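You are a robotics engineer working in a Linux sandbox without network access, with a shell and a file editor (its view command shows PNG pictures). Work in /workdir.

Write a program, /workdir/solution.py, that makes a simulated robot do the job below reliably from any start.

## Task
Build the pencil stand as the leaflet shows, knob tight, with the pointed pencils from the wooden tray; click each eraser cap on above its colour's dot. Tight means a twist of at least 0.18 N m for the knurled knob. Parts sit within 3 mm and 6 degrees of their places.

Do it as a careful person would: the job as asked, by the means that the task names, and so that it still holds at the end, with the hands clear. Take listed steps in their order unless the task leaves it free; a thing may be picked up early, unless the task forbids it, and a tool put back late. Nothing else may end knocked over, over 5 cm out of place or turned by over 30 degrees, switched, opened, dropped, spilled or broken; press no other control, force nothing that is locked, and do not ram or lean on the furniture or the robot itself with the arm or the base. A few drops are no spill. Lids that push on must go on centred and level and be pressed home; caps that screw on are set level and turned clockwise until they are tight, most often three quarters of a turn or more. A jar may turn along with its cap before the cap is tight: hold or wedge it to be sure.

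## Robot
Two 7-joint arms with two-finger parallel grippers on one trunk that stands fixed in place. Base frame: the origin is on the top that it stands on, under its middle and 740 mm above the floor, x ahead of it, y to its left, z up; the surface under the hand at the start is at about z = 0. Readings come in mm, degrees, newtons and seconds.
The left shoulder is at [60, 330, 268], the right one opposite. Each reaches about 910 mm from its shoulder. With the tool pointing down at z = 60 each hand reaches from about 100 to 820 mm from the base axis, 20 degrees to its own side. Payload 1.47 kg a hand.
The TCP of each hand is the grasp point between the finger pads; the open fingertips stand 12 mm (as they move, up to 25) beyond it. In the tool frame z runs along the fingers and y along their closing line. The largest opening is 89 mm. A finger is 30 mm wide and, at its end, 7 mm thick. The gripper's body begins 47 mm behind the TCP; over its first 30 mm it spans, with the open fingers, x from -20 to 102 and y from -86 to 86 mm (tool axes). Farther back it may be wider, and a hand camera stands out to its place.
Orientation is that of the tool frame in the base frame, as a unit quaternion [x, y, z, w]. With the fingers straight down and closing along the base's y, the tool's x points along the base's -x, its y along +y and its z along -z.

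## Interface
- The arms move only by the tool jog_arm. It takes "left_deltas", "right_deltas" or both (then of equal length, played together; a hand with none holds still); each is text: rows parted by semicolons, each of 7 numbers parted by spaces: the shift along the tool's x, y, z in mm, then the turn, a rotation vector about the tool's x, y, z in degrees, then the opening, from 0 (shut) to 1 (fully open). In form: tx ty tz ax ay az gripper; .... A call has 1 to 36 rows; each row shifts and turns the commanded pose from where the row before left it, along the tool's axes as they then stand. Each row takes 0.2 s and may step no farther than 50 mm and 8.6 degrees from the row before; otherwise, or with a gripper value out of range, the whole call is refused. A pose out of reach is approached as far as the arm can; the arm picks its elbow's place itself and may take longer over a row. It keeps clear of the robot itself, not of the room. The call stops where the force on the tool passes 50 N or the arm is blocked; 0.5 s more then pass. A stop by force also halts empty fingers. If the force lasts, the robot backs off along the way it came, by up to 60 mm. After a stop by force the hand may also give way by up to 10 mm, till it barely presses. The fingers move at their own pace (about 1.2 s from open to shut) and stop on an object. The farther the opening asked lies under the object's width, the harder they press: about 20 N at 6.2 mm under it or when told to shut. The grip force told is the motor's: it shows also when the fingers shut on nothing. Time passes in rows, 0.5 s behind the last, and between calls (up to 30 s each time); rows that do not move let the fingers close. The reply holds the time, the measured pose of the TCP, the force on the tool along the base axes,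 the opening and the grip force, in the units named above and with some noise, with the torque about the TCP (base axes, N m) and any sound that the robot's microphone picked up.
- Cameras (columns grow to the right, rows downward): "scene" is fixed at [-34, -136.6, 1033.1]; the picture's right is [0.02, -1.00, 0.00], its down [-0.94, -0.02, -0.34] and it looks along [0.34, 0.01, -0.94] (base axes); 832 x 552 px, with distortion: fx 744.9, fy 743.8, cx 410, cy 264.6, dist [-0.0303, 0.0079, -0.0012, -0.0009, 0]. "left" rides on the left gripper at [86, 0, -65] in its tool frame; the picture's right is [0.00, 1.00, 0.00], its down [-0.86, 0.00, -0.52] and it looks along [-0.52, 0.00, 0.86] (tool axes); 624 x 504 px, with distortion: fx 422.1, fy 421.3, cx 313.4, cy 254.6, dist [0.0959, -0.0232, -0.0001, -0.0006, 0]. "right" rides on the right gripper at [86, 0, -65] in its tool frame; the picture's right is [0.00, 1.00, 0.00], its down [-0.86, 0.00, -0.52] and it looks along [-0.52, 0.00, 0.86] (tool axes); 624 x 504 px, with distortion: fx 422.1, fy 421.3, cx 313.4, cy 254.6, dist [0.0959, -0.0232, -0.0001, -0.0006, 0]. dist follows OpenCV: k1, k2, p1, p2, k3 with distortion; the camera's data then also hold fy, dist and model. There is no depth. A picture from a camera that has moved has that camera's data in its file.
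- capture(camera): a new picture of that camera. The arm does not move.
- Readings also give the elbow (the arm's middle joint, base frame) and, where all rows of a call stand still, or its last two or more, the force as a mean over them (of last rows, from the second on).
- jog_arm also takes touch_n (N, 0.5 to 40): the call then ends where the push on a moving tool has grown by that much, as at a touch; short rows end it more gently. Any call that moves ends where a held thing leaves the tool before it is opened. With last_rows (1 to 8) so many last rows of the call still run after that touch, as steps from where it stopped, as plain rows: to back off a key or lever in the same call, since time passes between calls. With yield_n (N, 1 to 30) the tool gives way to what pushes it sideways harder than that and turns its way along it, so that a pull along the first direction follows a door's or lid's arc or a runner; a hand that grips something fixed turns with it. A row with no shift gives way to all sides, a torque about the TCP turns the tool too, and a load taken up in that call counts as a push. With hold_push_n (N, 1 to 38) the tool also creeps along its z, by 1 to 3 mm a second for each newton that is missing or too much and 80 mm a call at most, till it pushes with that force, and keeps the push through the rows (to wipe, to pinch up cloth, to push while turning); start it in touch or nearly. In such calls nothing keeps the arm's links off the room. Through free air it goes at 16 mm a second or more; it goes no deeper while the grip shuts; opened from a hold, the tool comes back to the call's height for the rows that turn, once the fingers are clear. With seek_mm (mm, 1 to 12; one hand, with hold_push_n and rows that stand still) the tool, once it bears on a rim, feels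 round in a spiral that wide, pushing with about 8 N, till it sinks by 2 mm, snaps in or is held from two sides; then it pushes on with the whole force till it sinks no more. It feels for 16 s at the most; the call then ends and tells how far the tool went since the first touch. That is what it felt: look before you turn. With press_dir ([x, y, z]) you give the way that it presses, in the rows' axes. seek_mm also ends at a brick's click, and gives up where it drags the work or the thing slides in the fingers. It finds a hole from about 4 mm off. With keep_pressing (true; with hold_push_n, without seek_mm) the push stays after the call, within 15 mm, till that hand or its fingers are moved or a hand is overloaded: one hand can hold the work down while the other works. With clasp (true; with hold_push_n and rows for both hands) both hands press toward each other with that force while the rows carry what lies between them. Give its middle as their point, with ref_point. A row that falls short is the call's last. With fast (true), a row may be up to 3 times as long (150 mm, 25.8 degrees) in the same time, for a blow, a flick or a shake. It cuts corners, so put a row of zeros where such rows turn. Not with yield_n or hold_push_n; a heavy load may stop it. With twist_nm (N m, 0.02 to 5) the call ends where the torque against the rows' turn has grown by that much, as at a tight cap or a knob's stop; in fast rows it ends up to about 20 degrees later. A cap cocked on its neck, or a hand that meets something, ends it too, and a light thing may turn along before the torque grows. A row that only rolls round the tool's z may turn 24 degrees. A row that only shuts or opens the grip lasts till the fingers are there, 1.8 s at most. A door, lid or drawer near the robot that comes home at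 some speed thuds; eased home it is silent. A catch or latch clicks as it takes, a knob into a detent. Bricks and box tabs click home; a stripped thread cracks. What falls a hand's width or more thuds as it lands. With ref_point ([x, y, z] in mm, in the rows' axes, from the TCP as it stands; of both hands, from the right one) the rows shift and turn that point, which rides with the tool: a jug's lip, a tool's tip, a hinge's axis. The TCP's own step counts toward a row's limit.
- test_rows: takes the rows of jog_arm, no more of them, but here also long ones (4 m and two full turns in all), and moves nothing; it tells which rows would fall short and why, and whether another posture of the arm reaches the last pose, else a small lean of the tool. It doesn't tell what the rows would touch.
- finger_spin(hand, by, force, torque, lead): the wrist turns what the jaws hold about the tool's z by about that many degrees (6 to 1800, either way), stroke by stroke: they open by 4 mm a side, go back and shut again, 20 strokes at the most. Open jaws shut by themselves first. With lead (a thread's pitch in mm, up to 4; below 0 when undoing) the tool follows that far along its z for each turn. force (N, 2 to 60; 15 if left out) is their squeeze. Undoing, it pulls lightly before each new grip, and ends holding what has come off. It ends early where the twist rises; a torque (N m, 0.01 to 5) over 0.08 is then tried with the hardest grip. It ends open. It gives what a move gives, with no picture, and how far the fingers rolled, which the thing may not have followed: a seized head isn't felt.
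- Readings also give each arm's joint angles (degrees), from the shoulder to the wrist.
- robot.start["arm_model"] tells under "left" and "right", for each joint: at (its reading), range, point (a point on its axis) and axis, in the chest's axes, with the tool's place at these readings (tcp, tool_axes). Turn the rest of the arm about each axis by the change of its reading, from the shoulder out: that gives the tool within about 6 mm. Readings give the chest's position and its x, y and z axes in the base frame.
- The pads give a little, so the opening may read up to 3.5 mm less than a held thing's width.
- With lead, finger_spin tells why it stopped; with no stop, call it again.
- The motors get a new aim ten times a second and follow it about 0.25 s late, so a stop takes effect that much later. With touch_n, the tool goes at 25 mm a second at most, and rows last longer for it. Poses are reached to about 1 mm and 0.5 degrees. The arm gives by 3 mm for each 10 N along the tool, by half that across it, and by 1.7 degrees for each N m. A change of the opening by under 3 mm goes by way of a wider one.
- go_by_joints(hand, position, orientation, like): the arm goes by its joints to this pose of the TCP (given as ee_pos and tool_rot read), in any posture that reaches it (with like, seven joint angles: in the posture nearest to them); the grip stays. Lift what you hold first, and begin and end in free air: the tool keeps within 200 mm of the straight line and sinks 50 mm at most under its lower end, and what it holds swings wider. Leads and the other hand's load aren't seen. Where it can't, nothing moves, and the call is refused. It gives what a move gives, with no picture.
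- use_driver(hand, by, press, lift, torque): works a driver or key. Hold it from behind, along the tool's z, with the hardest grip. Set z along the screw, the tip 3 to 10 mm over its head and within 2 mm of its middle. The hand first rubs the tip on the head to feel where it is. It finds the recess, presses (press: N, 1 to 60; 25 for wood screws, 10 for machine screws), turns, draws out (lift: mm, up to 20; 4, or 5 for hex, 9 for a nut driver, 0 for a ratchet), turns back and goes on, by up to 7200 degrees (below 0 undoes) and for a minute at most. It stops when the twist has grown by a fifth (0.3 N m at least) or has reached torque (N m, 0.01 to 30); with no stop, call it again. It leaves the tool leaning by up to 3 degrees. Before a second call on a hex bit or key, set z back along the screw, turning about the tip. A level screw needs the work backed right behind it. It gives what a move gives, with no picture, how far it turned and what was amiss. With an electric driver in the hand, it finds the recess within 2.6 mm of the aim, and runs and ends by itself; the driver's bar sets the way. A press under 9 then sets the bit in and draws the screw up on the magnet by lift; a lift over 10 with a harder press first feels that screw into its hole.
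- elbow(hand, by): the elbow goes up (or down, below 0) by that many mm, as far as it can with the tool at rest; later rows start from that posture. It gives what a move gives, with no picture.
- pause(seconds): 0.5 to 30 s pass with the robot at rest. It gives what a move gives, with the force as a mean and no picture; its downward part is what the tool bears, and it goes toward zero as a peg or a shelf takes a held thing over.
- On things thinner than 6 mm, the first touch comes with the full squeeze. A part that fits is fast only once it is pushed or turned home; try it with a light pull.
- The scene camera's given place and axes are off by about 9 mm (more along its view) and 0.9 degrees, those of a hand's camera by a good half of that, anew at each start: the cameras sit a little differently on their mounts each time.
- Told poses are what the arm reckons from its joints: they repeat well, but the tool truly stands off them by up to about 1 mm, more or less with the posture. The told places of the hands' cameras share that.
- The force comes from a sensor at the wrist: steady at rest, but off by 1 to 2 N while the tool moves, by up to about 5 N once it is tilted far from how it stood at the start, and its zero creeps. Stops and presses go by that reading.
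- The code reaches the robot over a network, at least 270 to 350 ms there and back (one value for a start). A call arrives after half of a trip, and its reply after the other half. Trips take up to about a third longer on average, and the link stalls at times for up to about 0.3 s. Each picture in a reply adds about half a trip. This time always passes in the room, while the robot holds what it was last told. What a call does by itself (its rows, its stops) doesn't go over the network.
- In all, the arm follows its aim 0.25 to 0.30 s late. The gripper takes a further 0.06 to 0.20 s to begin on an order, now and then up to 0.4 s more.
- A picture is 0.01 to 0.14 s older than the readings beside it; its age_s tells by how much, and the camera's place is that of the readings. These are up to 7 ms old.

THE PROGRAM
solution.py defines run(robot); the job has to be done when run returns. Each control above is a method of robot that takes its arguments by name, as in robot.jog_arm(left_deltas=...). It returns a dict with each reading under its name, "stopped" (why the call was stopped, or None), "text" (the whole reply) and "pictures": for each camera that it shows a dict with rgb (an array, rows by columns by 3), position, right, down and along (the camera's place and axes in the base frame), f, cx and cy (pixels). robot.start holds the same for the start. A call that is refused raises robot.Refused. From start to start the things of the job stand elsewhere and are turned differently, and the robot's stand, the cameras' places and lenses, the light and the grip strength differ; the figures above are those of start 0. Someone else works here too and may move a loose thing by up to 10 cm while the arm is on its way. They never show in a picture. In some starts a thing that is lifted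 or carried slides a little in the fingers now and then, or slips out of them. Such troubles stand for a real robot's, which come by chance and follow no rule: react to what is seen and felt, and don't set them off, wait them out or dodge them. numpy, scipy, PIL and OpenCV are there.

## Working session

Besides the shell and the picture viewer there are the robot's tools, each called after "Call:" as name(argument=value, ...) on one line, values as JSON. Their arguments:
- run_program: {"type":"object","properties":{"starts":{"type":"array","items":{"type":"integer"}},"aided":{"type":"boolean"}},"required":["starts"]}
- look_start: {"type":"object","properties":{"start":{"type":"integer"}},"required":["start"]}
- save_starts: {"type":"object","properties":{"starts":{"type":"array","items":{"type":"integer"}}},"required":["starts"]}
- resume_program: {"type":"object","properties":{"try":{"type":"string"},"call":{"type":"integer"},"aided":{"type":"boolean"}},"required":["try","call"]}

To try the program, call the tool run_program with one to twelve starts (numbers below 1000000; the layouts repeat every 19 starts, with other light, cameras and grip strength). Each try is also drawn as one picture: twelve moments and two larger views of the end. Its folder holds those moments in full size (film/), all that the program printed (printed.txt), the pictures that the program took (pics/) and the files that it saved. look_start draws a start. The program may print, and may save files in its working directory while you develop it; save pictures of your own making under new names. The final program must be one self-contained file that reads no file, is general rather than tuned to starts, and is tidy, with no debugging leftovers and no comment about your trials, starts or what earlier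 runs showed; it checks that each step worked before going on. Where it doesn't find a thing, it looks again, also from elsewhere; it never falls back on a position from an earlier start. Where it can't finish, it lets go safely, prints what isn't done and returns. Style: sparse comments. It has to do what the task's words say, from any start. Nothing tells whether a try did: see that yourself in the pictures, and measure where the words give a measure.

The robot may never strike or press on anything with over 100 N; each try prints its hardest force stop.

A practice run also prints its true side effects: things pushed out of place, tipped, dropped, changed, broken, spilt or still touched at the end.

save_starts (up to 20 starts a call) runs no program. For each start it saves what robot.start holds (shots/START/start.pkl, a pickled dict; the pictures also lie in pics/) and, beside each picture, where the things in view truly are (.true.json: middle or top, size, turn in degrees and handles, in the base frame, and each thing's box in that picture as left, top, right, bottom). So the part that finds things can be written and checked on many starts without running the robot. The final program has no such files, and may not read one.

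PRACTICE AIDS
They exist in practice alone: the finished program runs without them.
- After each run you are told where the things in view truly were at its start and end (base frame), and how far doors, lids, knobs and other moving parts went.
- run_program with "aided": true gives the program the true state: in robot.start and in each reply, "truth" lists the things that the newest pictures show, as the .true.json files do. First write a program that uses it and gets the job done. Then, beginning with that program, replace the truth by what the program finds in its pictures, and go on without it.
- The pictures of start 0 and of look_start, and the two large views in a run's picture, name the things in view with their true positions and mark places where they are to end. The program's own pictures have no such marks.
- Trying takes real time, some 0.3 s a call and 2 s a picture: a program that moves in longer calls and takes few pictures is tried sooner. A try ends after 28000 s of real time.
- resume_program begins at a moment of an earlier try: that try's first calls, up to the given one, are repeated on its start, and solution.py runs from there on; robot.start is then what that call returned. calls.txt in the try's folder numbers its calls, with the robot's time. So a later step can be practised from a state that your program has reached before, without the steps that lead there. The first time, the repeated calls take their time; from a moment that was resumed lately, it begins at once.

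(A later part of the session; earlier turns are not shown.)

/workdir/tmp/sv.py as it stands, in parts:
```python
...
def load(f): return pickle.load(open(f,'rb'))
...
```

```bash
cd /workdir && cat src/e_parts.py
```

```text
# ---------------------------------------------------------------- the kit

BASE_TOP, STUD_TOP, DOT_CIRCLE, HOLE_CIRCLE = 14.1, 124.0, 65.7, 44.2
SIXTHS = np.arange(6) * 60.0
DOTS = Shape(lines=[ring(7.65, BASE_TOP, DOT_CIRCLE * towards(a)) for a in SIXTHS])


def hexagon(across, z):
    return ring(across / np.sqrt(3), z, count=6, first=30)


def disc(plate, top, hole):
    holes = [ring(hole, plate, HOLE_CIRCLE * towards(a)) for a in SIXTHS]
    return Shape([lathe((56.2, 0), (56.2, plate)), lathe((17, plate), (17, top))], [*holes, hexagon(21.1, top)])


def tube(top):
    return Shape([lathe((15.3, 0), (15.3, top))], [ring(12.8, top)])


class Kind:
    """A kind of part, whose frame stands under its middle.

    It looks the same after a turn by period (0 if round), is gripped where it is width wide, between the heights
    of band, and can lie tilted and rolled as falls lists.
    """

    def __init__(self, name, shape, tone, period, width, band, falls=()):
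        self.name, self.shape, self.tone = name, shape, tone
        self.period, self.width, self.band, self.falls = period, width, band, falls
        self.radius, self.height = np.hypot(*shape.vertices[:, :2].T).max(), shape.vertices[:, 2].max()

    def middle(self, pose):
        return pose(UP * self.height / 2)

    def spheres(self):
        if self.radius > 50:
            return np.c_[ring(45, 7, count=16), np.full(16, 11)]
        count = int(np.ceil(self.height / 2 / self.radius))
        return np.array([(0, 0, (k + 0.5) * self.height / count, 1.25 * self.radius) for k in range(count)])

    def rests(self, fallen):
        """The poses in which it rests on the table with its middle over the origin."""
        if not fallen:
            return [Pose.upright(np.zeros(3), yaw) for yaw in np.linspace(0, self.period, 13)[:12 if self.period else 1]]
        turns = [turned(UP * way) @ turned(vec(0, tilt, 0)) @ turned(UP * roll)
                 for tilt, roll in self.falls for way in range(0, 360, 15)]
        return [Pose(at_height(-axes[:, 2] * self.height / 2, -(self.shape.vertices @ axes[2]).min()), axes) for axes in turns]


KNOB_SHAPE = Shape([lathe((15.6, 0), (15.6, 15.8)), lathe((3, 16), (3, 25))], [ring(2.6, 25), ring(14.8, 16)])
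SIGN_SHAPE = Shape([lathe((9, 0), (9, 12.5)), block(18.8, 2.2, 13.3, 38.8)])
CAP_SHAPE = Shape([np.vstack([lathe((6, 0), (6.3, 13.7)), ring(1, 0) * vec(6.4, 1.2, 0) + 26 * UP])])
SOCKET = Kind("socket disc", disc(13.7, 28, 8), "walnut", 60, 34, (16, 28))
SPACER = Kind("brass spacer", tube(26), "brass", 0, 30.6, (14, 26), [(90, 0)])
GUIDE = Kind("guide disc", disc(11.8, 26, 4.75), "beech", 60, 34, (14, 26))
COLLAR = Kind("top collar", tube(20), "black", 0, 30.6, (4, 20), [(90, 0)])
KNOB = Kind("knob", KNOB_SHAPE, "brass", 0, 31.5, (3, 16), [(90, 0), (144.5, 0)])
SIGN = Kind("sign", SIGN_SHAPE, "white", 180, 4.4, (17, 39), [(104.5, 90)])
CAPS = [Kind(f"{colour} cap", CAP_SHAPE, colour, 180, 12.5, (2.5, 14), [(90, 0), (90, 55), (90, 90), (90, 125)])
        for colour in COLOURS]
PENCIL = Kind("pencil", Shape([lathe((0.3, 0), (3.85, 23), (3.85, 168), (3.4, 190))]), "yellow", 0, 7.4, (172, 190))
PARTS = [SOCKET, SPACER, GUIDE, COLLAR, KNOB, SIGN, *CAPS]
TRAY_TOP, TRAY_HALF, BOARD_HALF = 35.0, vec(75, 139.5, 17.5), vec(112, 18, 5)
TRAY = Shape([block(*TRAY_HALF[:2], 0, 35)], [block(*TRAY_HALF[:2] - 5, 35, 35)[:4]])
BOARD = Shape([block(*BOARD_HALF[:2], 0, 10)])


def patches(view, kind):
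    """Where the kind's colour fills a patch of about its size."""
    fill, places = view.plan(view.mask(kind.tone), 13.0, 2.0)
    radius = 10 if kind is SIGN else kind.radius
    sides = [int(side / 4) * 2 + 1 for side in (1.5 * radius, 2 * radius + 18, 2 * radius + 38)]
    inner, near, far = [cv2.boxFilter(fill, -1, (side, side), normalize=False) for side in sides]
    contrast = cv2.GaussianBlur(inner / sides[0] ** 2 - (far - near) / (sides[2] ** 2 - sides[1] ** 2), (0, 0), radius / 6)
    peaks = (contrast > 0.25) & (contrast == cv2.dilate(contrast, np.ones((sides[1],) * 2)))
    return list(places[peaks].astype(float))


def colouring(views, kind, pose):
    """How well the kind's colour fills its outline and ends there, from 0 to 1."""
    rates = []
    for view in views:
        inner, outer = [view.at(view.mask(kind.tone), kind.shape.cover(view, pose, inset)) for inset in (1.5, -3)]
        if len(inner) and len(outer):
            rates.append(min(inner.mean() / 0.5, 1) * (1 - 0.7 * outer.mean()))
    return np.mean(rates) if rates else 0.0


def match(views, kind, p, radius, levels, fallen):
    """The score and the pose of the part near p, standing or fallen on one of the levels."""
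    poses = [Pose(at_height(p, z)) * rest for z in levels for rest in kind.rests(fallen)]
    for score, pose in search(views, kind.shape, poses, radius)[:1] if poses and views else ():
        return score * colouring(views, kind, pose) * (0.9 if fallen else 1) * (1.35 if kind is SIGN else 1), pose
    return 0.0, None


def best_views(views, kind, p, most=3):
    outline = p + np.vstack([ring(min(kind.radius, 40), 0, count=6), vec(0, 0, kind.height - p[2])])
    return sorted((view for view in views if view.shows(outline).all()), key=lambda view: -view.scale(p))[:most]


def find_board(views):
    for view in views:
        wood, places = view.plan(view.mask("beech"), 10.0, 2.0)
        count, labels = cv2.connectedComponents(cv2.morphologyEx(np.uint8(wood > 0.5), cv2.MORPH_CLOSE, np.ones((3, 3))))
        for label in np.flatnonzero(np.bincount(labels.ravel())[1:] > 900) + 1:
            centre, sides, angle = cv2.minAreaRect(places[labels == label][:, :2].copy())
            if 140 < max(sides) < 245 and 28 < min(sides) < 52:
                pose = Pose.upright(at_height(centre, 0), angle + 90 * (sides[0] < sides[1]))
                near = [view for view in views if view.shows(pose.p)]
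                for score, pose in search(near, BOARD, [pose], 240 - max(sides))[:1] if near else ():
                    if score > 0.45:
                        return fit(near, BOARD, pose, (3, 3, 0, 0, 0, 2))[0]
    return None


def find_pencils(view, z=TRAY_TOP):
    """The pencils that lie level at about height z, each as its pose and whether it is pointed."""
    yellow, places = view.plan(view.mask("yellow"), z, 1.0)
    hue, saturation, _ = view.hsv()
    reddish = saturation * (np.abs(wrap(hue - 10)) < 21) * (saturation > 0.15)
    lines = cv2.HoughLinesP(np.uint8(yellow > 0.5), 1, np.pi / 360, 70, minLineLength=100, maxLineGap=5)
    points, found, tried = places[yellow > 0.5].astype(float), [], []
    for a, b in [] if lines is None else places[lines[:, 0, 1::2], lines[:, 0, ::2]].astype(float):
        middle, way = (a + b) / 2, unit(b - a)
        if any(np.linalg.norm(np.cross(middle - p, along)) < 6 and np.linalg.norm(middle - p) < 90 for p, along in tried):
            continue
        for _ in range(3):
            near = points[(np.abs((points - middle) @ np.cross(UP, way)) < 6.5) & (np.abs((points - middle) @ way) < 70)]
            middle, way = near.mean(0), np.linalg.eigh(np.cov(near.T))[1][:, 2]
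        tried.append((middle, way))
        steps = np.arange(-150, 150.1, 0.5)
        strip = middle + steps[:, None, None] * way + vec(-2, -1, 0, 1, 2)[:, None] * np.cross(UP, way)
        body = cv2.blur(view.at(view.mask("yellow"), view.project(strip)).mean(1), (1, 7)).ravel() > 0.3
        outside = steps[~body]
        ends = outside[outside < 0].max(initial=-999), outside[outside > 0].min(initial=999)
        if not 135 < ends[1] - ends[0] < 178 or not view.shows(middle + np.add(ends, (-21, 21))[:, None] * way).all():
            continue
        red = view.at(reddish, view.project(strip[:, 1:4])).mean(1)
        wood = [np.interp(end + sign * np.arange(3, 11), steps, red).mean()
                - np.interp(end + sign * np.arange(16, 21), steps, red).mean() for end, sign in zip(ends, (-1, 1))]
        pointed = ends[1] - ends[0] < 156 and max(wood) > 0.1
        up = 1 if wood[0] > wood[1] else -1
        tip = middle + (np.mean(ends) - up * 95.5) * way
        found.append((Pose(tip, np.stack([UP, np.cross(up * way, UP), up * way], 1)), pointed, ends[1] - ends[0], wood))
    return found


def find_base(view):
    """The base's pose, its x axis through the blue dot, and each colour's bearing from that."""
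    dots = [(p, colour) for colour in COLOURS for p in view.blobs(view.mask(colour), BASE_TOP, 90, 330)]
    best = None
    for a, _ in dots:
        for b, _ in dots:
            if abs(np.linalg.norm(b - a) - DOT_CIRCLE) > 6:
                continue
            middle = a + turned(UP * 60) @ (b - a)
            yaw = bearing(a - middle)
            places = middle + DOT_CIRCLE * towards(yaw + SIXTHS)
            hits = {colour: k for p, colour in dots for k in range(6) if np.linalg.norm(places[k] - p) < 8}
            if len(set(hits.values())) == len(hits) >= 5 and (best is None or len(hits) > len(best[2])):
                best = middle, yaw, hits
    if best is None:
        return None
    middle, yaw, hits = best
    for colour in set(COLOURS) - set(hits):
        hits[colour] = (set(range(6)) - set(hits.values())).pop()
    pose = Pose.upright(at_height(middle, 0), yaw + 60 * hits["blue"])
    pose, support = fit([view], DOTS, pose, (10, 10, 10, 0, 0, 5))
    return (pose, {colour: 60.0 * (k - hits["blue"]) % 360 for colour, k in hits.items()}) if support > 0.45 else None


LEAFLET_WIDTH, LEAFLET_HEIGHT, LEAFLET_SLOPE = 423.0, 308.0, 57.0


def find_leaflet(views, base):
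    """The pose of the lower edge of the leaflet, which stands behind the base."""
    rise = vec(np.cos(np.radians(LEAFLET_SLOPE)), 0, np.sin(np.radians(LEAFLET_SLOPE)))
    across, half = vec(0, 1, 0), LEAFLET_WIDTH / 2
    rim = [(y * across, rise) for y in np.linspace(10 - half, half - 10, 20)]
    rim += [(s * half * across + t * rise, -s * across) for s in (-1, 1) for t in np.linspace(15, 280, 10)]
    local = np.array([[p + 7 * inward, p - 7 * inward] for p, inward in rim])
    grid = np.array(np.meshgrid(np.arange(130, 330, 7.0), np.arange(-170, 110, 9.0), 0)).reshape(3, -1).T + base.p
    best = (0.0, None)
    for yaw in np.arange(-18, 19, 2.0):
        points = grid[:, None, None] + local @ turned(UP * yaw).T
        score = np.zeros(len(grid))
        for view in views:
            if np.linalg.norm(view.tool.p[:2] - grid.mean(0)[:2]) < 450:
                pixels = np.round(view.project(points)).astype(int)
                shown = ((pixels >= 0) & (pixels < view.size)).all((-1, -2))
                pixels = np.clip(pixels, 0, view.size - 1)
                light = np.log(view.smooth()[pixels[..., 1], pixels[..., 0], 2] + 10)
                score += (np.clip(light[..., 0] - light[..., 1], -0.3, 0.3) * shown * (light[..., 0] > 4.3)).sum(1)
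        if score.max() > best[0]:
            best = score.max(), Pose.upright(at_height(grid[score.argmax()], 0), yaw)
    return best[1] if best[0] > 5 else None
```

```bash
cd /workdir && cat src/g_cell.py; cat dev/rec.py dev/common.py
```

```text
# ---------------------------------------------------------------- the work cell

def grid(*ranges):
    return np.array(np.meshgrid(*ranges), float).reshape(len(ranges), -1)


class Cell:
    """Both hands, the room and what the cameras have shown of it."""

    def __init__(self, robot):
        self.robot, self.room = robot, Room()
        self.left, self.right = Hand(robot, "left", self.room), Hand(robot, "right", self.room)
        self.left.other, self.right.other = self.right, self.left
        self.hands = [self.left, self.right]
        self.room.put("mast", (5, 0), 75, 140)
        self.room.put("pole", (-30, 0), 45, 1100)
        for hand in self.hands:
            self.room.put(hand.side, hand.chain.shoulder, 62, 330)
            outward = np.sign(hand.chain.shoulder[1]) * 100
            hand.parking = hand.chain.solve(Pose(at_height(hand.chain.shoulder, 400) + 400 * towards(outward),
                                                 tool_axes(outward)))[0][0]
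        self.room.put_box("scene camera", Pose(robot.start["pictures"]["scene"]["position"]), vec(20, 20, 20))
        self.room.put_box("unseen", Pose((400, 0, 0)), vec(600, 2000, 125))
        self.room.put_box("leaflet", Pose((900, 0, 0)), vec(330, 2000, 270))
        self.spots = grid(np.arange(0, 701, 35), np.arange(-805, 850, 35), 13).T
        self.seen = np.zeros(len(self.spots))
        self.views, self.visited = [], set()
        self.base = self.bearings = self.board = self.tray = None
        self.places, self.stale, self.refuted = {}, {}, []

    def use(self, hand):
        """Gets the other hand out of the way."""
        self.park(hand.other)
        return hand

    def park(self, hand):
        if not hand.parked:
            hand.go(hand.chain.pose(hand.parking)[0], hand.parking)
            hand.parked = True

    def covered(self, tools, spots):
        """Which spots each of the tool poses would show."""
        eyes = tools.p + tools.axes @ CAMERA_PLACE
        local = (spots - eyes[:, None]) @ (tools.axes @ CAMERA_AXES)
        across, down = np.abs(local[..., 0] / local[..., 2]), local[..., 1] / local[..., 2]
        shown = (local[..., 2] > 0) & (np.abs(down) < 0.52) & (across < np.where(down < 0.17, 0.65, 0.3))
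        shown &= np.linalg.norm(local, axis=2) < 600
        screens = [(Pose((x, y, 0)), vec(radius + 8, radius + 8, top + 15))
                   for name, (x, y, radius, top) in self.room.cylinders.items() if name in ("left", "right", "mast", "discs")]
        for pose, half in screens + [self.room.boxes["leaflet"]] * (self.base is not None):
            shown &= ~crosses_box(pose.inverse()(eyes)[:, None], pose.inverse()(spots), np.zeros(3), half)
        return shown

    def survey(self, wanted, times=1, most=8, least=1, until=None):
        """Takes pictures from above till the wanted spots have been seen so many times."""
        azimuth, radius, turn, lean = grid(np.arange(-90, 120, 18), (300, 400, 480), (0, -90, 90, -150, 150), (10, 31, 48))
        options = {}
        for hand in self.hands:
            outward = azimuth * np.sign(hand.chain.shoulder[1])
            tools = Pose(at_height(hand.chain.shoulder, 345) + radius[:, None] * towards(outward), tool_axes(outward + turn, lean))
            q, ease, clear = hand.postures(tools, gap=FULL_GAP)
            options[hand] = tools, q, self.covered(tools, self.spots) & ((ease > 5) & (clear > 22))[:, None]
        for _ in range(most):
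            need = wanted * (self.seen < times)
            gains = {hand: (shown @ need.astype(float)) * (1 - np.abs(q - hand.q).max(1) / 900) * (0.6 if hand.parked else 1)
                     for hand, (_, q, shown) in options.items()}
            for hand, k in self.visited:
                gains[hand][k] = 0
            hand = max(self.hands, key=lambda hand: gains[hand].max())
            k = gains[hand].argmax()
            if gains[hand][k] < least:
                break
            tool, q, shown = (value[k] for value in options[hand])
            self.visited.add((hand, k))
            self.use(hand).go(tool, q)
            if hand.gap < 80:
                hand.set_fingers(FULL_GAP)
            self.views.append(hand.look())
            self.seen += shown
            if until and until(self.views[-1]):
                return True
        return False

    def viewpoint(self, hand, target, distance, pitch, heading=None, unlike=()):
        """A reachable, clear pose from which the hand's camera sees the target, near to the wishes."""
        headings, pitches, distances = grid(np.arange(0, 360, 15), pitch + vec(0, -14, 14), distance * vec(1, 1.3))
        tools = viewpoints(target, distances, headings, pitches)
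        q, ease, clear = hand.postures(tools, load=hand.load())
        cost = np.abs(q - hand.q).max(1) / 6 if heading is None else np.abs(wrap(headings - heading)) / 2
        cost += np.abs(pitches - pitch) + 100 * (distances / distance - 1) - np.minimum(ease, 15) - np.minimum(clear, 25)
        for tool in unlike:
            cost += np.maximum(70 - np.abs(wrap(headings - bearing(tool.axes[:, 1]) - 90)), 0)
        cost[~self.covered(tools, target[None])[:, 0]] += 150
        cost[(ease < 0) | (clear < 8)] = np.inf
        k = cost.argmin()
        if not np.isfinite(cost[k]):
            raise Trouble(f"the {hand.side} camera can't be aimed at {np.round(target)}")
        return tools[k], q[k]

    def look_at(self, hand, target, distance, pitch, **wishes):
        self.use(hand).go(*self.viewpoint(hand, target, distance, pitch, **wishes))
        return hand.look()

    def find_stand(self):
        def shows_base(view):
            self.base, self.bearings = find_base(view) or (None, None)
            return self.base

        middle = (np.abs(self.spots[:, 0] - 300) < 160) & (np.abs(self.spots[:, 1]) < 450)
        searches = (middle, 1), (middle, 2), (np.ones(len(middle), bool), 3)
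        if not any(self.survey(wanted, times, until=shows_base) for wanted, times in searches):
            raise Trouble("the base wasn't found")

    def kit_spots(self, beyond=0):
        aside = self.spots[:, 1] - self.base.p[1]
        behind = (self.spots[:, 0] > self.base.p[0] + 290) & (np.abs(aside + 30) < 170)
        tray = (aside < -230) & (np.abs(self.spots[:, 0] - 300) > 190 + beyond)
        return (aside > -440 - beyond) & (aside < 480 + beyond) & ~behind & ~tray

    def furnish(self):
        """Puts the leaflet, the stand and the neighbouring benches into the room."""
        leaflet = find_leaflet(self.views, self.base)
        margin = 50 if not leaflet else 2 if self.left.base or self.right.base else 12
        slope = (leaflet or Pose(self.base.p + vec(230, -30, 0))) * Pose((0, 0, 0), turned(vec(0, -LEAFLET_SLOPE, 0)))
        half = vec(LEAFLET_HEIGHT / 2, LEAFLET_WIDTH / 2, 90)
        self.room.put_box("leaflet", slope * Pose(half * (1, 0, -1)), half + margin)
        for side, near in ((1, 560), (-1, 680)):
            y = self.base.p[1] + side * (near + 400)
            self.room.put_box(f"bench {side}", Pose((450, y, 0)), vec(300, 400, 130))
            self.room.put_box(f"easel {side}", Pose((760, y + side * 60, 0)), vec(220, 400, 270))
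        self.room.put("base", self.base.p, 77, BASE_TOP)
        self.room.put("post", self.base.p, 12, STUD_TOP)
        self.room.put_box("unseen", Pose((400, 0, 0)), vec(600, 2000, 42))

    def calibrate(self, hand):
        """Finds how the hand's camera sits on its mount, from the base's dots seen from all round."""
        outward, views, dots = bearing(self.base.p - hand.chain.shoulder), [], []
        for turn, pitch, distance in ((-140, 31, 235), (-70, 3, 250), (0, 50, 240), (70, 24, 300), (140, 38, 235)):
            with suppress(Trouble):
                views.append(self.look_at(hand, self.base.p + 15 * UP, distance, pitch, heading=outward + turn))
        for view in views:
            for colour, angle in self.bearings.items():
                place = self.base(DOT_CIRCLE * towards(angle) + BASE_TOP * UP)
                dots += [(view, angle, view.project(p)) for p in view.blobs(view.mask(colour), BASE_TOP, 110, 300)
                         if np.linalg.norm(p - place) < 35]
        self.views += views
        if len(dots) < 12:
            return

        def placed(x):
            hand.mount = x[:7].copy()
            return self.base.nudged(vec(x[7], x[8], -self.base.p[2], 0, 0, x[9]))

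        def residuals(x):
            base = placed(x)
            misses = [view.project(base(DOT_CIRCLE * towards(angle) + BASE_TOP * UP)) - pixel for view, angle, pixel in dots]
            return np.r_[np.concatenate(misses), x[:7] / MOUNT_SPREAD]

        rough = placed(least_squares(residuals, np.zeros(10), loss="soft_l1").x)
        base, support = fit(views, DOTS, rough, (10, 10, 0, 0, 0, 3), mount=True)
        note("calibrated", hand.side, hand.mount, base.p, base.yaw, support)
        if support > 0.4:
            self.base = hand.base = base
        for view in self.views:
            view.layers.clear()

    def explore(self):
        self.find_stand()
        for least in (12, 8):
            self.survey(self.kit_spots(), most=4, least=least)
            self.furnish()
        for hand in sorted(self.hands, key=lambda hand: hand.parked):
            self.calibrate(hand)
        self.furnish()
        self.board = find_board(self.views)
        if self.board:
            self.room.put_box("board", self.board.raised(5), BOARD_HALF)
            for k in range(6):
                self.room.put(f"peg {k}", self.board(vec(36.3 * (k - 2.5), 0, 0)), 2.8, 18)
        self.spot_tray(self.views)
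        for kind in PARTS:
            self.spot(kind, 0.45)

    def spot_tray(self, views):
        """Finds the tray by the row of pencils in it."""
        for view in sorted(views, key=lambda view: -view.mask("yellow").sum())[:4]:
            pencils = [pose for pose, *_ in find_pencils(view)]
            if len(pencils) >= 3:
                way = np.median([pose.axes[:, 2] for pose in pencils], 0)
                row = Pose.upright(at_height(np.mean([PENCIL.middle(pose) for pose in pencils], 0), 0), bearing(way))
                near = [view for view in views if view.shows(row.p)]
                tries = [row * Pose((0, y, 0)) for y in np.arange(-80, 81, 16)]
                score, pose = search(near, TRAY, tries, 8)[0]
                note("tray", len(pencils), score, pose.p, pose.yaw)
                if score > 0.3:
                    self.tray = fit(near, TRAY, pose, (3, 3, 0, 0, 0, 2))[0]
                    self.room.put_box("tray", self.tray.raised(TRAY_TOP / 2), TRAY_HALF)
                    self.room.put_box("pencils", self.tray.raised(TRAY_TOP), vec(97, 117, 4))
                    return True
        return False

    def levels(self, p):
        """The heights on which a small part near p may rest."""
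        levels = [0.0]
        if self.board and (np.abs(self.board.inverse()(p)) < BOARD_HALF + 10)[:2].all():
            levels.append(10.0)
        if np.linalg.norm((p - self.base.p)[:2]) < 85:
            levels.append(BASE_TOP)
        return levels

    def put(self, kind, pose):
        self.places[kind] = pose
        if kind.radius > 50:
            self.room.put(kind.name, pose.p, kind.radius, pose.p[2] + 14)
            self.room.put(kind.name + " hub", pose.p, 17, pose.p[2] + kind.height)
        elif kind is SIGN or pose.tilt > 20:
            self.room.put_box(kind.name, pose * Pose(UP * kind.height / 2), np.ptp(kind.shape.vertices, axis=0) / 2)
        else:
            self.room.put(kind.name, pose.p, kind.radius, pose.p[2] + kind.height)

    def remove(self, kind):
        self.places.pop(kind, None)
        self.room.drop(kind.name)
        self.room.drop(kind.name + " hub")

    def recognise(self, views, kind, p, radius, fallen):
        """As match, but none where the other brass part fits better."""
        score, pose = match(views, kind, p, radius, self.levels(p) if kind.radius < 50 else [0.0], fallen)
        rival = {SPACER: KNOB, KNOB: SPACER}.get(kind)
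        if rival and score > 0.3 and max(match(views, rival, p, radius, self.levels(p), way)[0] for way in {False, fallen}) > score:
            return 0.0, None
        return score, pose

    def spot(self, kind, least, newest=None):
        """Looks for the part in the pictures that still hold for it."""
        views, spots = self.views[self.stale.get(kind, 0):], []
        free = ["unseen", "base", "discs", "board", "bench 1", "bench -1", *[f"peg {k}" for k in range(6)]]
        free += [part.name + end for part in PARTS for end in ("", " hub")]
        for p in [p for view in ([newest] if newest else views) for p in patches(view, kind)]:
            wrong = sum(part is kind and np.linalg.norm((p - place)[:2]) < 20 for part, place in self.refuted)
            if (wrong < 2 and all(np.linalg.norm(p - known) > 9 for known in spots) and -40 < p[0] < 760
                    and abs(p[1] - self.base.p[1]) < 620 and self.room.distance(np.r_[p, 0][None], free) > -4):
                spots.append(p)
        best = 0.0, None
        for fallen in (False, True):
            for p in spots if best[0] < 0.65 else ():
                near = best_views(views, kind, p)
                score, pose = self.recognise(near, kind, p, 10, fallen)
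                score *= (0.9 if len(near) < 2 else 1) * (0.7 if p[1] - self.base.p[1] > 470 else 1)
                best = (score, pose) if score > best[0] else best
        note("spot", kind.name, len(spots), best[0], best[1] and (kind.middle(best[1]), best[1].tilt))
        if best[0] > least:
            self.put(kind, best[1])
        return best[0] > least

    def lose(self, kind, p):
        """Forgets where the part was, and all pictures of it so far."""
        self.remove(kind)
        self.stale[kind] = len(self.views)
        self.refuted.append((kind, p))
        self.seen[:] = 0
        self.visited.clear()

    def locate(self, kind):
        """The part's pose; if that isn't known it is looked for, first near its last place."""
        last = [p for part, p in self.refuted if part is kind][-1:]
        nearby = [(np.linalg.norm((self.spots - p)[:, :2], axis=1) < 170, 1, 0.55) for p in last]
        for wanted, times, least in [*nearby, (self.kit_spots(), 1, 0.55), (self.kit_spots(120), 2, 0.42)]:
            if kind not in self.places:
                self.survey(wanted, times, until=lambda view: self.spot(kind, least, view)) or self.spot(kind, least - 0.1)
        if kind not in self.places:
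            raise Trouble(f"the {kind.name} wasn't found")
        return self.places[kind]

import pickle, traceback, time, os
COUNT=[0]; TAG=['']; LOG=open('log.txt','w'); CALLS=[0]; LAST={}
np.set_printoptions(precision=2,suppress=True,linewidth=200,legacy='1.25')
def log(*a): print(*a,file=LOG,flush=True)
def _caller():
    return [f.name for f in traceback.extract_stack()[:-2] if f.filename.endswith('solution.py') and f.name not in ('run','_look','call','jog','reach','_run') and f.name[0]!='<']
def _look(h):
    h.rest()
    r=h.robot.capture(camera=h.side)
    COUNT[0]+=1
    tag=TAG[0] or (_caller() or ['x'])[-1]
    held=getattr(h,'held',None)
    pickle.dump(dict(pic=r['pictures'][h.side],side=h.side,tcp=h.now.p,tool=h.now.axes,gap=h.gap,q=h.q,mount=h.mount,truth=r.get('truth'),call=CALLS[0],new=1,held=held and (held.p,held.axes)),open('v_%03d_%s.pkl'%(COUNT[0],tag),'wb'))
    log('   view',COUNT[0],tag,'call',CALLS[0]); LAST['truth']=r.get('truth')
    v=View(r['pictures'][h.side],h); v.number=COUNT[0]
    return v
Hand.look=_look
class Done(BaseException): pass
class Logged:
    def __init__(s,r,replay=None,upto=10**9):
        s._r=r; s.tape=None; s.upto=upto; s.out=open('rec.pkl','wb')
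        s.Refused=r.Refused if r else type('Refused',(Exception,),{})
        if replay: s.tape=open(replay+'/rec.pkl','rb'); s.start=pickle.load(s.tape)
        else: s.start=r.start
        pickle.dump(s.start,s.out)
    def __getattr__(s,name):
        def call(**k):
            side=k.get('hand') or k.get('camera') or ('left' if 'left_deltas' in k else 'right' if 'right_deltas' in k else LAST.get('side','left')); LAST['side']=side
            short={a:(np.round(v,1).tolist() if isinstance(v,list) else v if not a.endswith('deltas') else '%dx[%s]'%(v.count(';')+1,' '.join('%g'%round(float(x),2) for x in v.split(';')[0].split()))) for a,v in k.items() if a not in('hand','orientation')}
            if s.tape and CALLS[0]<s.upto:
                try: n,r=pickle.load(s.tape)
                except EOFError: raise Done()
                if n!=name: log('REPLAY MISMATCH',CALLS[0],n,name); print('REPLAY MISMATCH',CALLS[0],n,name); raise Done()
            elif s._r is None: raise Done()
            else:
                try: r=getattr(s._r,name)(**k)
                except s.Refused as e: r=str(e)
            pickle.dump((name,r),s.out); s.out.flush()
            if isinstance(r,str): log('REFUSED',name,side,short,r); raise s.Refused(r)
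            CALLS[0]+=1
            if name not in ('capture','test_rows') and not (name=='pause' and 'rest' in _caller()):
                extra=r.get('stopped') or ''
                for l in r['text'].split('\n'):
                    if not l.startswith(('time_s','left_','right_','chest','stopped')) and 'joints allow' not in l: extra+=' | '+l
                log(CALLS[0],'%.0fs'%r['time_s'],'/'.join(_caller()[-2:]),side[0],*([short['position'],np.round(short.get('like',[])).astype(int).tolist()] if name=='go_by_joints' else [(name if name!='jog_arm' else '')+str(short).replace("'",'').replace('left_deltas: ','').replace('right_deltas: ','')]),'->',np.round(r[side+'_ee_pos'],1).tolist(),'F',r[side+'_wrist_force'],'Tz',r[side+'_wrist_torque'][2],'gap',r[side+'_finger_gap'],extra)
            return r
        return call
def note(*a): log('  #',*[round(float(v),2) if isinstance(v,(float,np.floating)) else v for v in a])
import sys, pickle, glob, json, os, time
exec(''.join(open(f).read() for f in sorted(glob.glob('/workdir/src/[a-z]_*.py'))))
np.set_printoptions(precision=2,suppress=True,linewidth=200)
class FakeHand:
    def __init__(s,side): s.side=side; s.mount=np.zeros(7); s.load=None
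def loadview(f,hands):
    d=pickle.load(open(f,'rb'))
    h=hands.setdefault(d['side'],FakeHand(d['side']))
    h.tcp,h.tool,h.gap=d['tcp'],d['tool'],d['gap']
    if 'new' not in d:
        p=d['pic']; h.tcp=np.array(p['position'])-np.array([p['right'],p['down'],p['along']]).T@CAMERA_AXES.T@CAMERA_PLACE
    if 'mount' in d and not getattr(h,'fixed',0): h.mount=np.r_[d['mount'],0][:7]
    h.now=Pose(h.tcp,h.tool); v=View(d['pic'],h); v.d=d; v.name=f
    return v
def draw(view,items,centre=None,half=70,sc=3,gamma=0.75,label=''):
    im=(255*(view.rgb[:,:,::-1]/255.)**gamma).astype(np.uint8)
    if centre is None: o=np.zeros(2); im=cv2.resize(im,None,fx=sc,fy=sc,interpolation=cv2.INTER_CUBIC)
    else:
        o=np.round(view.project(centre))-half
        im=cv2.getRectSubPix(im,(2*half+1,2*half+1),tuple(map(float,o+half))); im=cv2.resize(im,None,fx=sc,fy=sc,interpolation=cv2.INTER_CUBIC)
    for sh,pose in items:
        m=sh.marks(view,pose)
        for u in view.project(pose(sh.points(m))):
            cv2.circle(im,tuple(int(v) for v in np.round(((u-o+.5)*sc-.5)*16)),16 if sc>1.5 else 8,(255,255,0),-1,cv2.LINE_AA,4)
    cv2.putText(im,label,(3,12),0,0.4,(0,255,255),1)
    return im
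def sheet(ims,out,cols):
    h=max(i.shape[0] for i in ims); w=max(i.shape[1] for i in ims)
    ims=[np.pad(i,((0,h-i.shape[0]),(0,w-i.shape[1]),(0,0))) for i in ims]
    while len(ims)%cols: ims.append(ims[0]*0)
    cv2.imwrite(out,np.vstack([np.hstack(ims[k:k+cols]) for k in range(0,len(ims),cols)]))
def note(*a): print('  #',*[round(float(v),2) if isinstance(v,(float,np.floating)) else v for v in a])
```

View /workdir/start0/pics/000_scene.png

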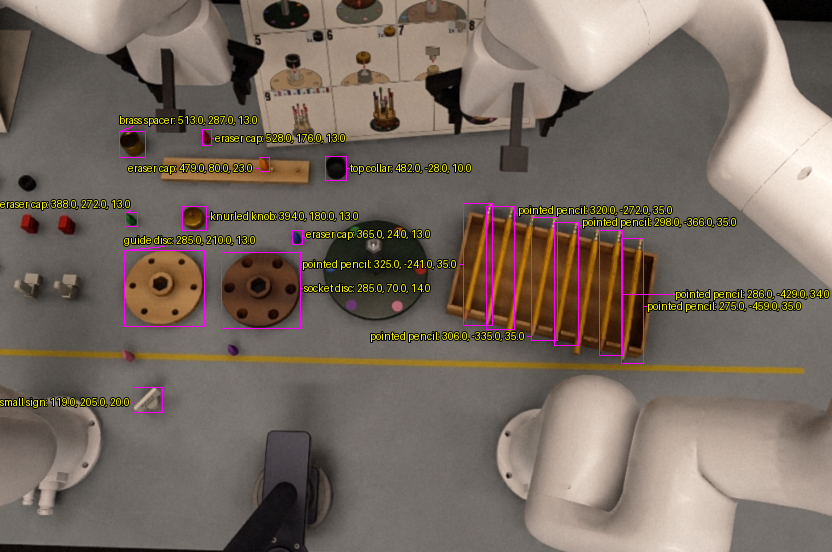

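```bash
cd /workdir && ls runs/00[2-6]_start*/ runs/006_start0/pics | head -120; ls shots/0 shots/0/pics; cat shots/0/pics/*scene.true.json | head -c 5000
```

```text
runs/002_start0/:
calls.txt
cap_006.pkl
cap_leaf.pkl
cap_leaf0.pkl
cap_leaf1.pkl
cap_leaf2.pkl
cap_leaf3.pkl
film
film.png
pics
printed.txt
solution.py

runs/003_start0/:
calls.txt
cap_above.pkl
cap_base_59.pkl
cap_base_close.pkl
cap_base_close_top.pkl
cap_base_side.pkl
cap_base_top.pkl
cap_cap_side.pkl
cap_cap_top.pkl
cap_capo_side.pkl
cap_capo_top.pkl
cap_collar_side.pkl
cap_collar_top.pkl
cap_eight.pkl
cap_ends.pkl
cap_fin.pkl
cap_guide_side.pkl
cap_guide_top.pkl
cap_knob_side.pkl
cap_knob_top.pkl
cap_nine.pkl
cap_seven.pkl
cap_sign_side.pkl
cap_sign_top.pkl
cap_sock_side.pkl
cap_sock_top.pkl
cap_spacer_side.pkl
cap_spacer_top.pkl
cap_tips.pkl
cap_tray.pkl
film
film.png
pics
printed.txt
solution.py

runs/004_start0/:
calls.txt
cap_b0.pkl
cap_b1.pkl
cap_b2.pkl
cap_b3.pkl
cap_b4.pkl
cap_b5.pkl
cap_b6.pkl
cap_b7.pkl
cap_b8.pkl
cap_ends.pkl
cap_fing0.pkl
cap_fing10.pkl
cap_fing100.pkl
cap_fing20.pkl
cap_fing35.pkl
cap_fing50.pkl
cap_fing75.pkl
cap_grip0.pkl
cap_grip1.pkl
cap_grip2.pkl
cap_grip3.pkl
cap_sc.pkl
cap_tips.pkl
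cap_tray.pkl
cap_trayside.pkl
film
film.png
pics
printed.txt
solution.py

runs/005_start3/:
calls.txt
film
film.png
pics
printed.txt
solution.py
truth.pkl
v_sv_left0.pkl
v_sv_left1.pkl
v_sv_left2.pkl
v_sv_left3.pkl
v_sv_right0.pkl
v_sv_right1.pkl
v_sv_right2.pkl
v_sv_right3.pkl

runs/006_start0/:
calls.txt
film
film.png
pics
printed.txt
solution.py
truth.pkl
v_001_sv.pkl
v_002_sv.pkl
v_003_sv.pkl
v_004_sv.pkl
v_005_sv.pkl
v_006_sv.pkl
v_007_sv.pkl
v_008_sv.pkl
v_009_cal.pkl
v_010_cal.pkl
v_011_cal.pkl
shots/0:
pics
start.pkl

shots/0/pics:
000_left.json
000_left.png
000_left.true.json
000_right.json
000_right.png
000_right.true.json
000_scene.json
000_scene.png
000_scene.true.json
{"time_s": 0.0, "things": [{"name": "socket disc", "centre": [285.0, 70.0, 14.0], "size": [111.0, 112.0, 28.0], "yaw": -90.0, "tilt": 0, "foot_top_z": [0.0, 28.0], "box": [221, 252, 300, 328]}, {"name": "brass spacer", "centre": [513.0, 287.0, 13.0], "size": [31.0, 29.0, 26.0], "yaw": 114.0, "tilt": 0, "foot_top_z": [0.0, 26.0], "box": [119, 131, 145, 157]}, {"name": "guide disc", "centre": [285.0, 210.0, 13.0], "size": [111.0, 112.0, 26.0], "yaw": -90.0, "tilt": 0, "foot_top_z": [0.0, 26.0], "box": [124, 250, 204, 326]}, {"name": "top collar", "centre": [482.0, -28.0, 10.0], "size": [31.0, 29.0, 20.0], "yaw": -11.0, "tilt": 0, "foot_top_z": [0.0, 20.0], "box": [325, 156, 346, 180]}, {"name": "pointed pencil", "centre": [325.0, -241.0, 35.0], "size": [7.0, 8.0, 190.0], "yaw": 168.0, "tilt": 90, "foot_top_z": [31.0, 38.0], "box": [463, 203, 492, 325]}, {"name": "pointed pencil", "centre": [320.0, -272.0, 35.0], "size": [7.0, 8.0, 190.0], "yaw": -12.0, "tilt": 90, "foot_top_z": [31.0, 38.0], "box": [486, 206, 514, 329]}, {"name": "pointed pencil", "centre": [306.0, -335.0, 35.0], "size": [7.0, 8.0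, 190.0], "yaw": 168.0, "tilt": 90, "foot_top_z": [31.0, 38.0], "box": [531, 217, 557, 340]}, {"name": "pointed pencil", "centre": [298.0, -366.0, 35.0], "size": [7.0, 8.0, 190.0], "yaw": 168.0, "tilt": 90, "foot_top_z": [31.0, 38.0], "box": [554, 222, 578, 345]}, {"name": "pointed pencil", "centre": [286.0, -429.0, 34.0], "size": [7.0, 8.0, 190.0], "yaw": -12.0, "tilt": 90, "foot_top_z": [31.0, 38.0], "box": [599, 230, 622, 355]}, {"name": "pointed pencil", "centre": [275.0, -459.0, 35.0], "size": [7.0, 8.0, 190.0], "yaw": 168.0, "tilt": 90, "foot_top_z": [31.0, 38.0], "box": [621, 238, 643, 363]}, {"name": "knurled knob", "centre": [394.0, 180.0, 13.0], "size": [32.0, 31.0, 25.0], "yaw": 48.0, "tilt": 0, "foot_top_z": [0.0, 25.0], "box": [182, 206, 206, 230]}, {"name": "small sign", "centre": [119.0, 205.0, 20.0], "size": [38.0, 18.0, 39.0], "yaw": -41.0, "tilt": 0, "foot_top_z": [0.0, 39.0], "box": [133, 387, 162, 412]}, {"name": "eraser cap", "centre": [528.0, 176.0, 13.0], "size": [13.0, 13.0, 26.0], "yaw": 4.0, "tilt": 0, "foot_top_z": [0.0, 26.0], "box": [202, 129, 211, 145]}, {"name": "eraser cap", "centre": [479.0, 80.0, 23.0], "size": [13.0, 13.0, 26.0], "yaw": 52.0, "tilt": 0, "foot_top_z": [10.0, 36.0], "box": [259, 157, 269, 171]}, {"name": "eraser cap", "centre": [388.0, 272.0, 13.0], "size": [13.0, 13.0, 26.0], "yaw": 38.0, "tilt": 0, "foot_top_z": [0.0, 26.0], "box": [125, 212, 137, 226]}, {"name": "eraser cap", "centre": [365.0, 24.0, 13.0], "size": [13.0, 13.0, 26.0], "yaw": 30.0, "tilt": 0, "foot_top_z": [0.0, 26.0], "box": [292, 230, 302, 244]}]}
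```

```bash
cd /workdir && cat tmp/sv.py && python3 - <<'E'
import pickle,cv2,numpy as np
ims=[]
for n in ['leaf0','leaf1','leaf2','leaf3']:
    d=pickle.load(open(f'runs/002_start0/cap_{n}.pkl','rb'))
    p=d['pictures'] if 'pictures' in d else d
    if 'rgb' not in p:
        p=list(p.values())[0] if 'pic' not in p else p['pic']
    ims.append(p['rgb'][:,:,::-1])
cv2.imwrite('tmp/a.png',np.vstack([np.hstack(ims[:2]),np.hstack(ims[2:])]))
E
```

```text
import sys, cv2, numpy as np, pickle, glob, os
def load(f): return pickle.load(open(f,'rb'))
def show(files,out='tmp/a.png',cols=2,scale=1.0,crop=None):
    ims=[]
    for f in files:
        i=(load(f)['pic']['rgb'][:,:,::-1] if f.endswith('pkl') else cv2.imread(f))
        if crop: i=i[crop[0]:crop[1],crop[2]:crop[3]]
        i=cv2.resize(i,None,fx=scale,fy=scale,interpolation=cv2.INTER_CUBIC if scale>1 else cv2.INTER_AREA)
        cv2.putText(i,f[5:-4].replace('pics/',''),(3,14),0,0.45,(0,255,255),1); ims.append(i)
    h=max(i.shape[0] for i in ims); w=max(i.shape[1] for i in ims)
    ims=[np.pad(i,((0,h-i.shape[0]),(0,w-i.shape[1]),(0,0))) for i in ims]
    while len(ims)%cols: ims.append(ims[0]*0)
    cv2.imwrite(out,np.vstack([np.hstack(ims[k:k+cols]) for k in range(0,len(ims),cols)]))
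if __name__=='__main__':
    crop=None; a=sys.argv[1:]
    if a[0]=='-c': crop=[int(v) for v in a[1].split(',')]; a=a[2:]
    show(a[3:],a[0],int(a[1]),float(a[2]),crop)
```

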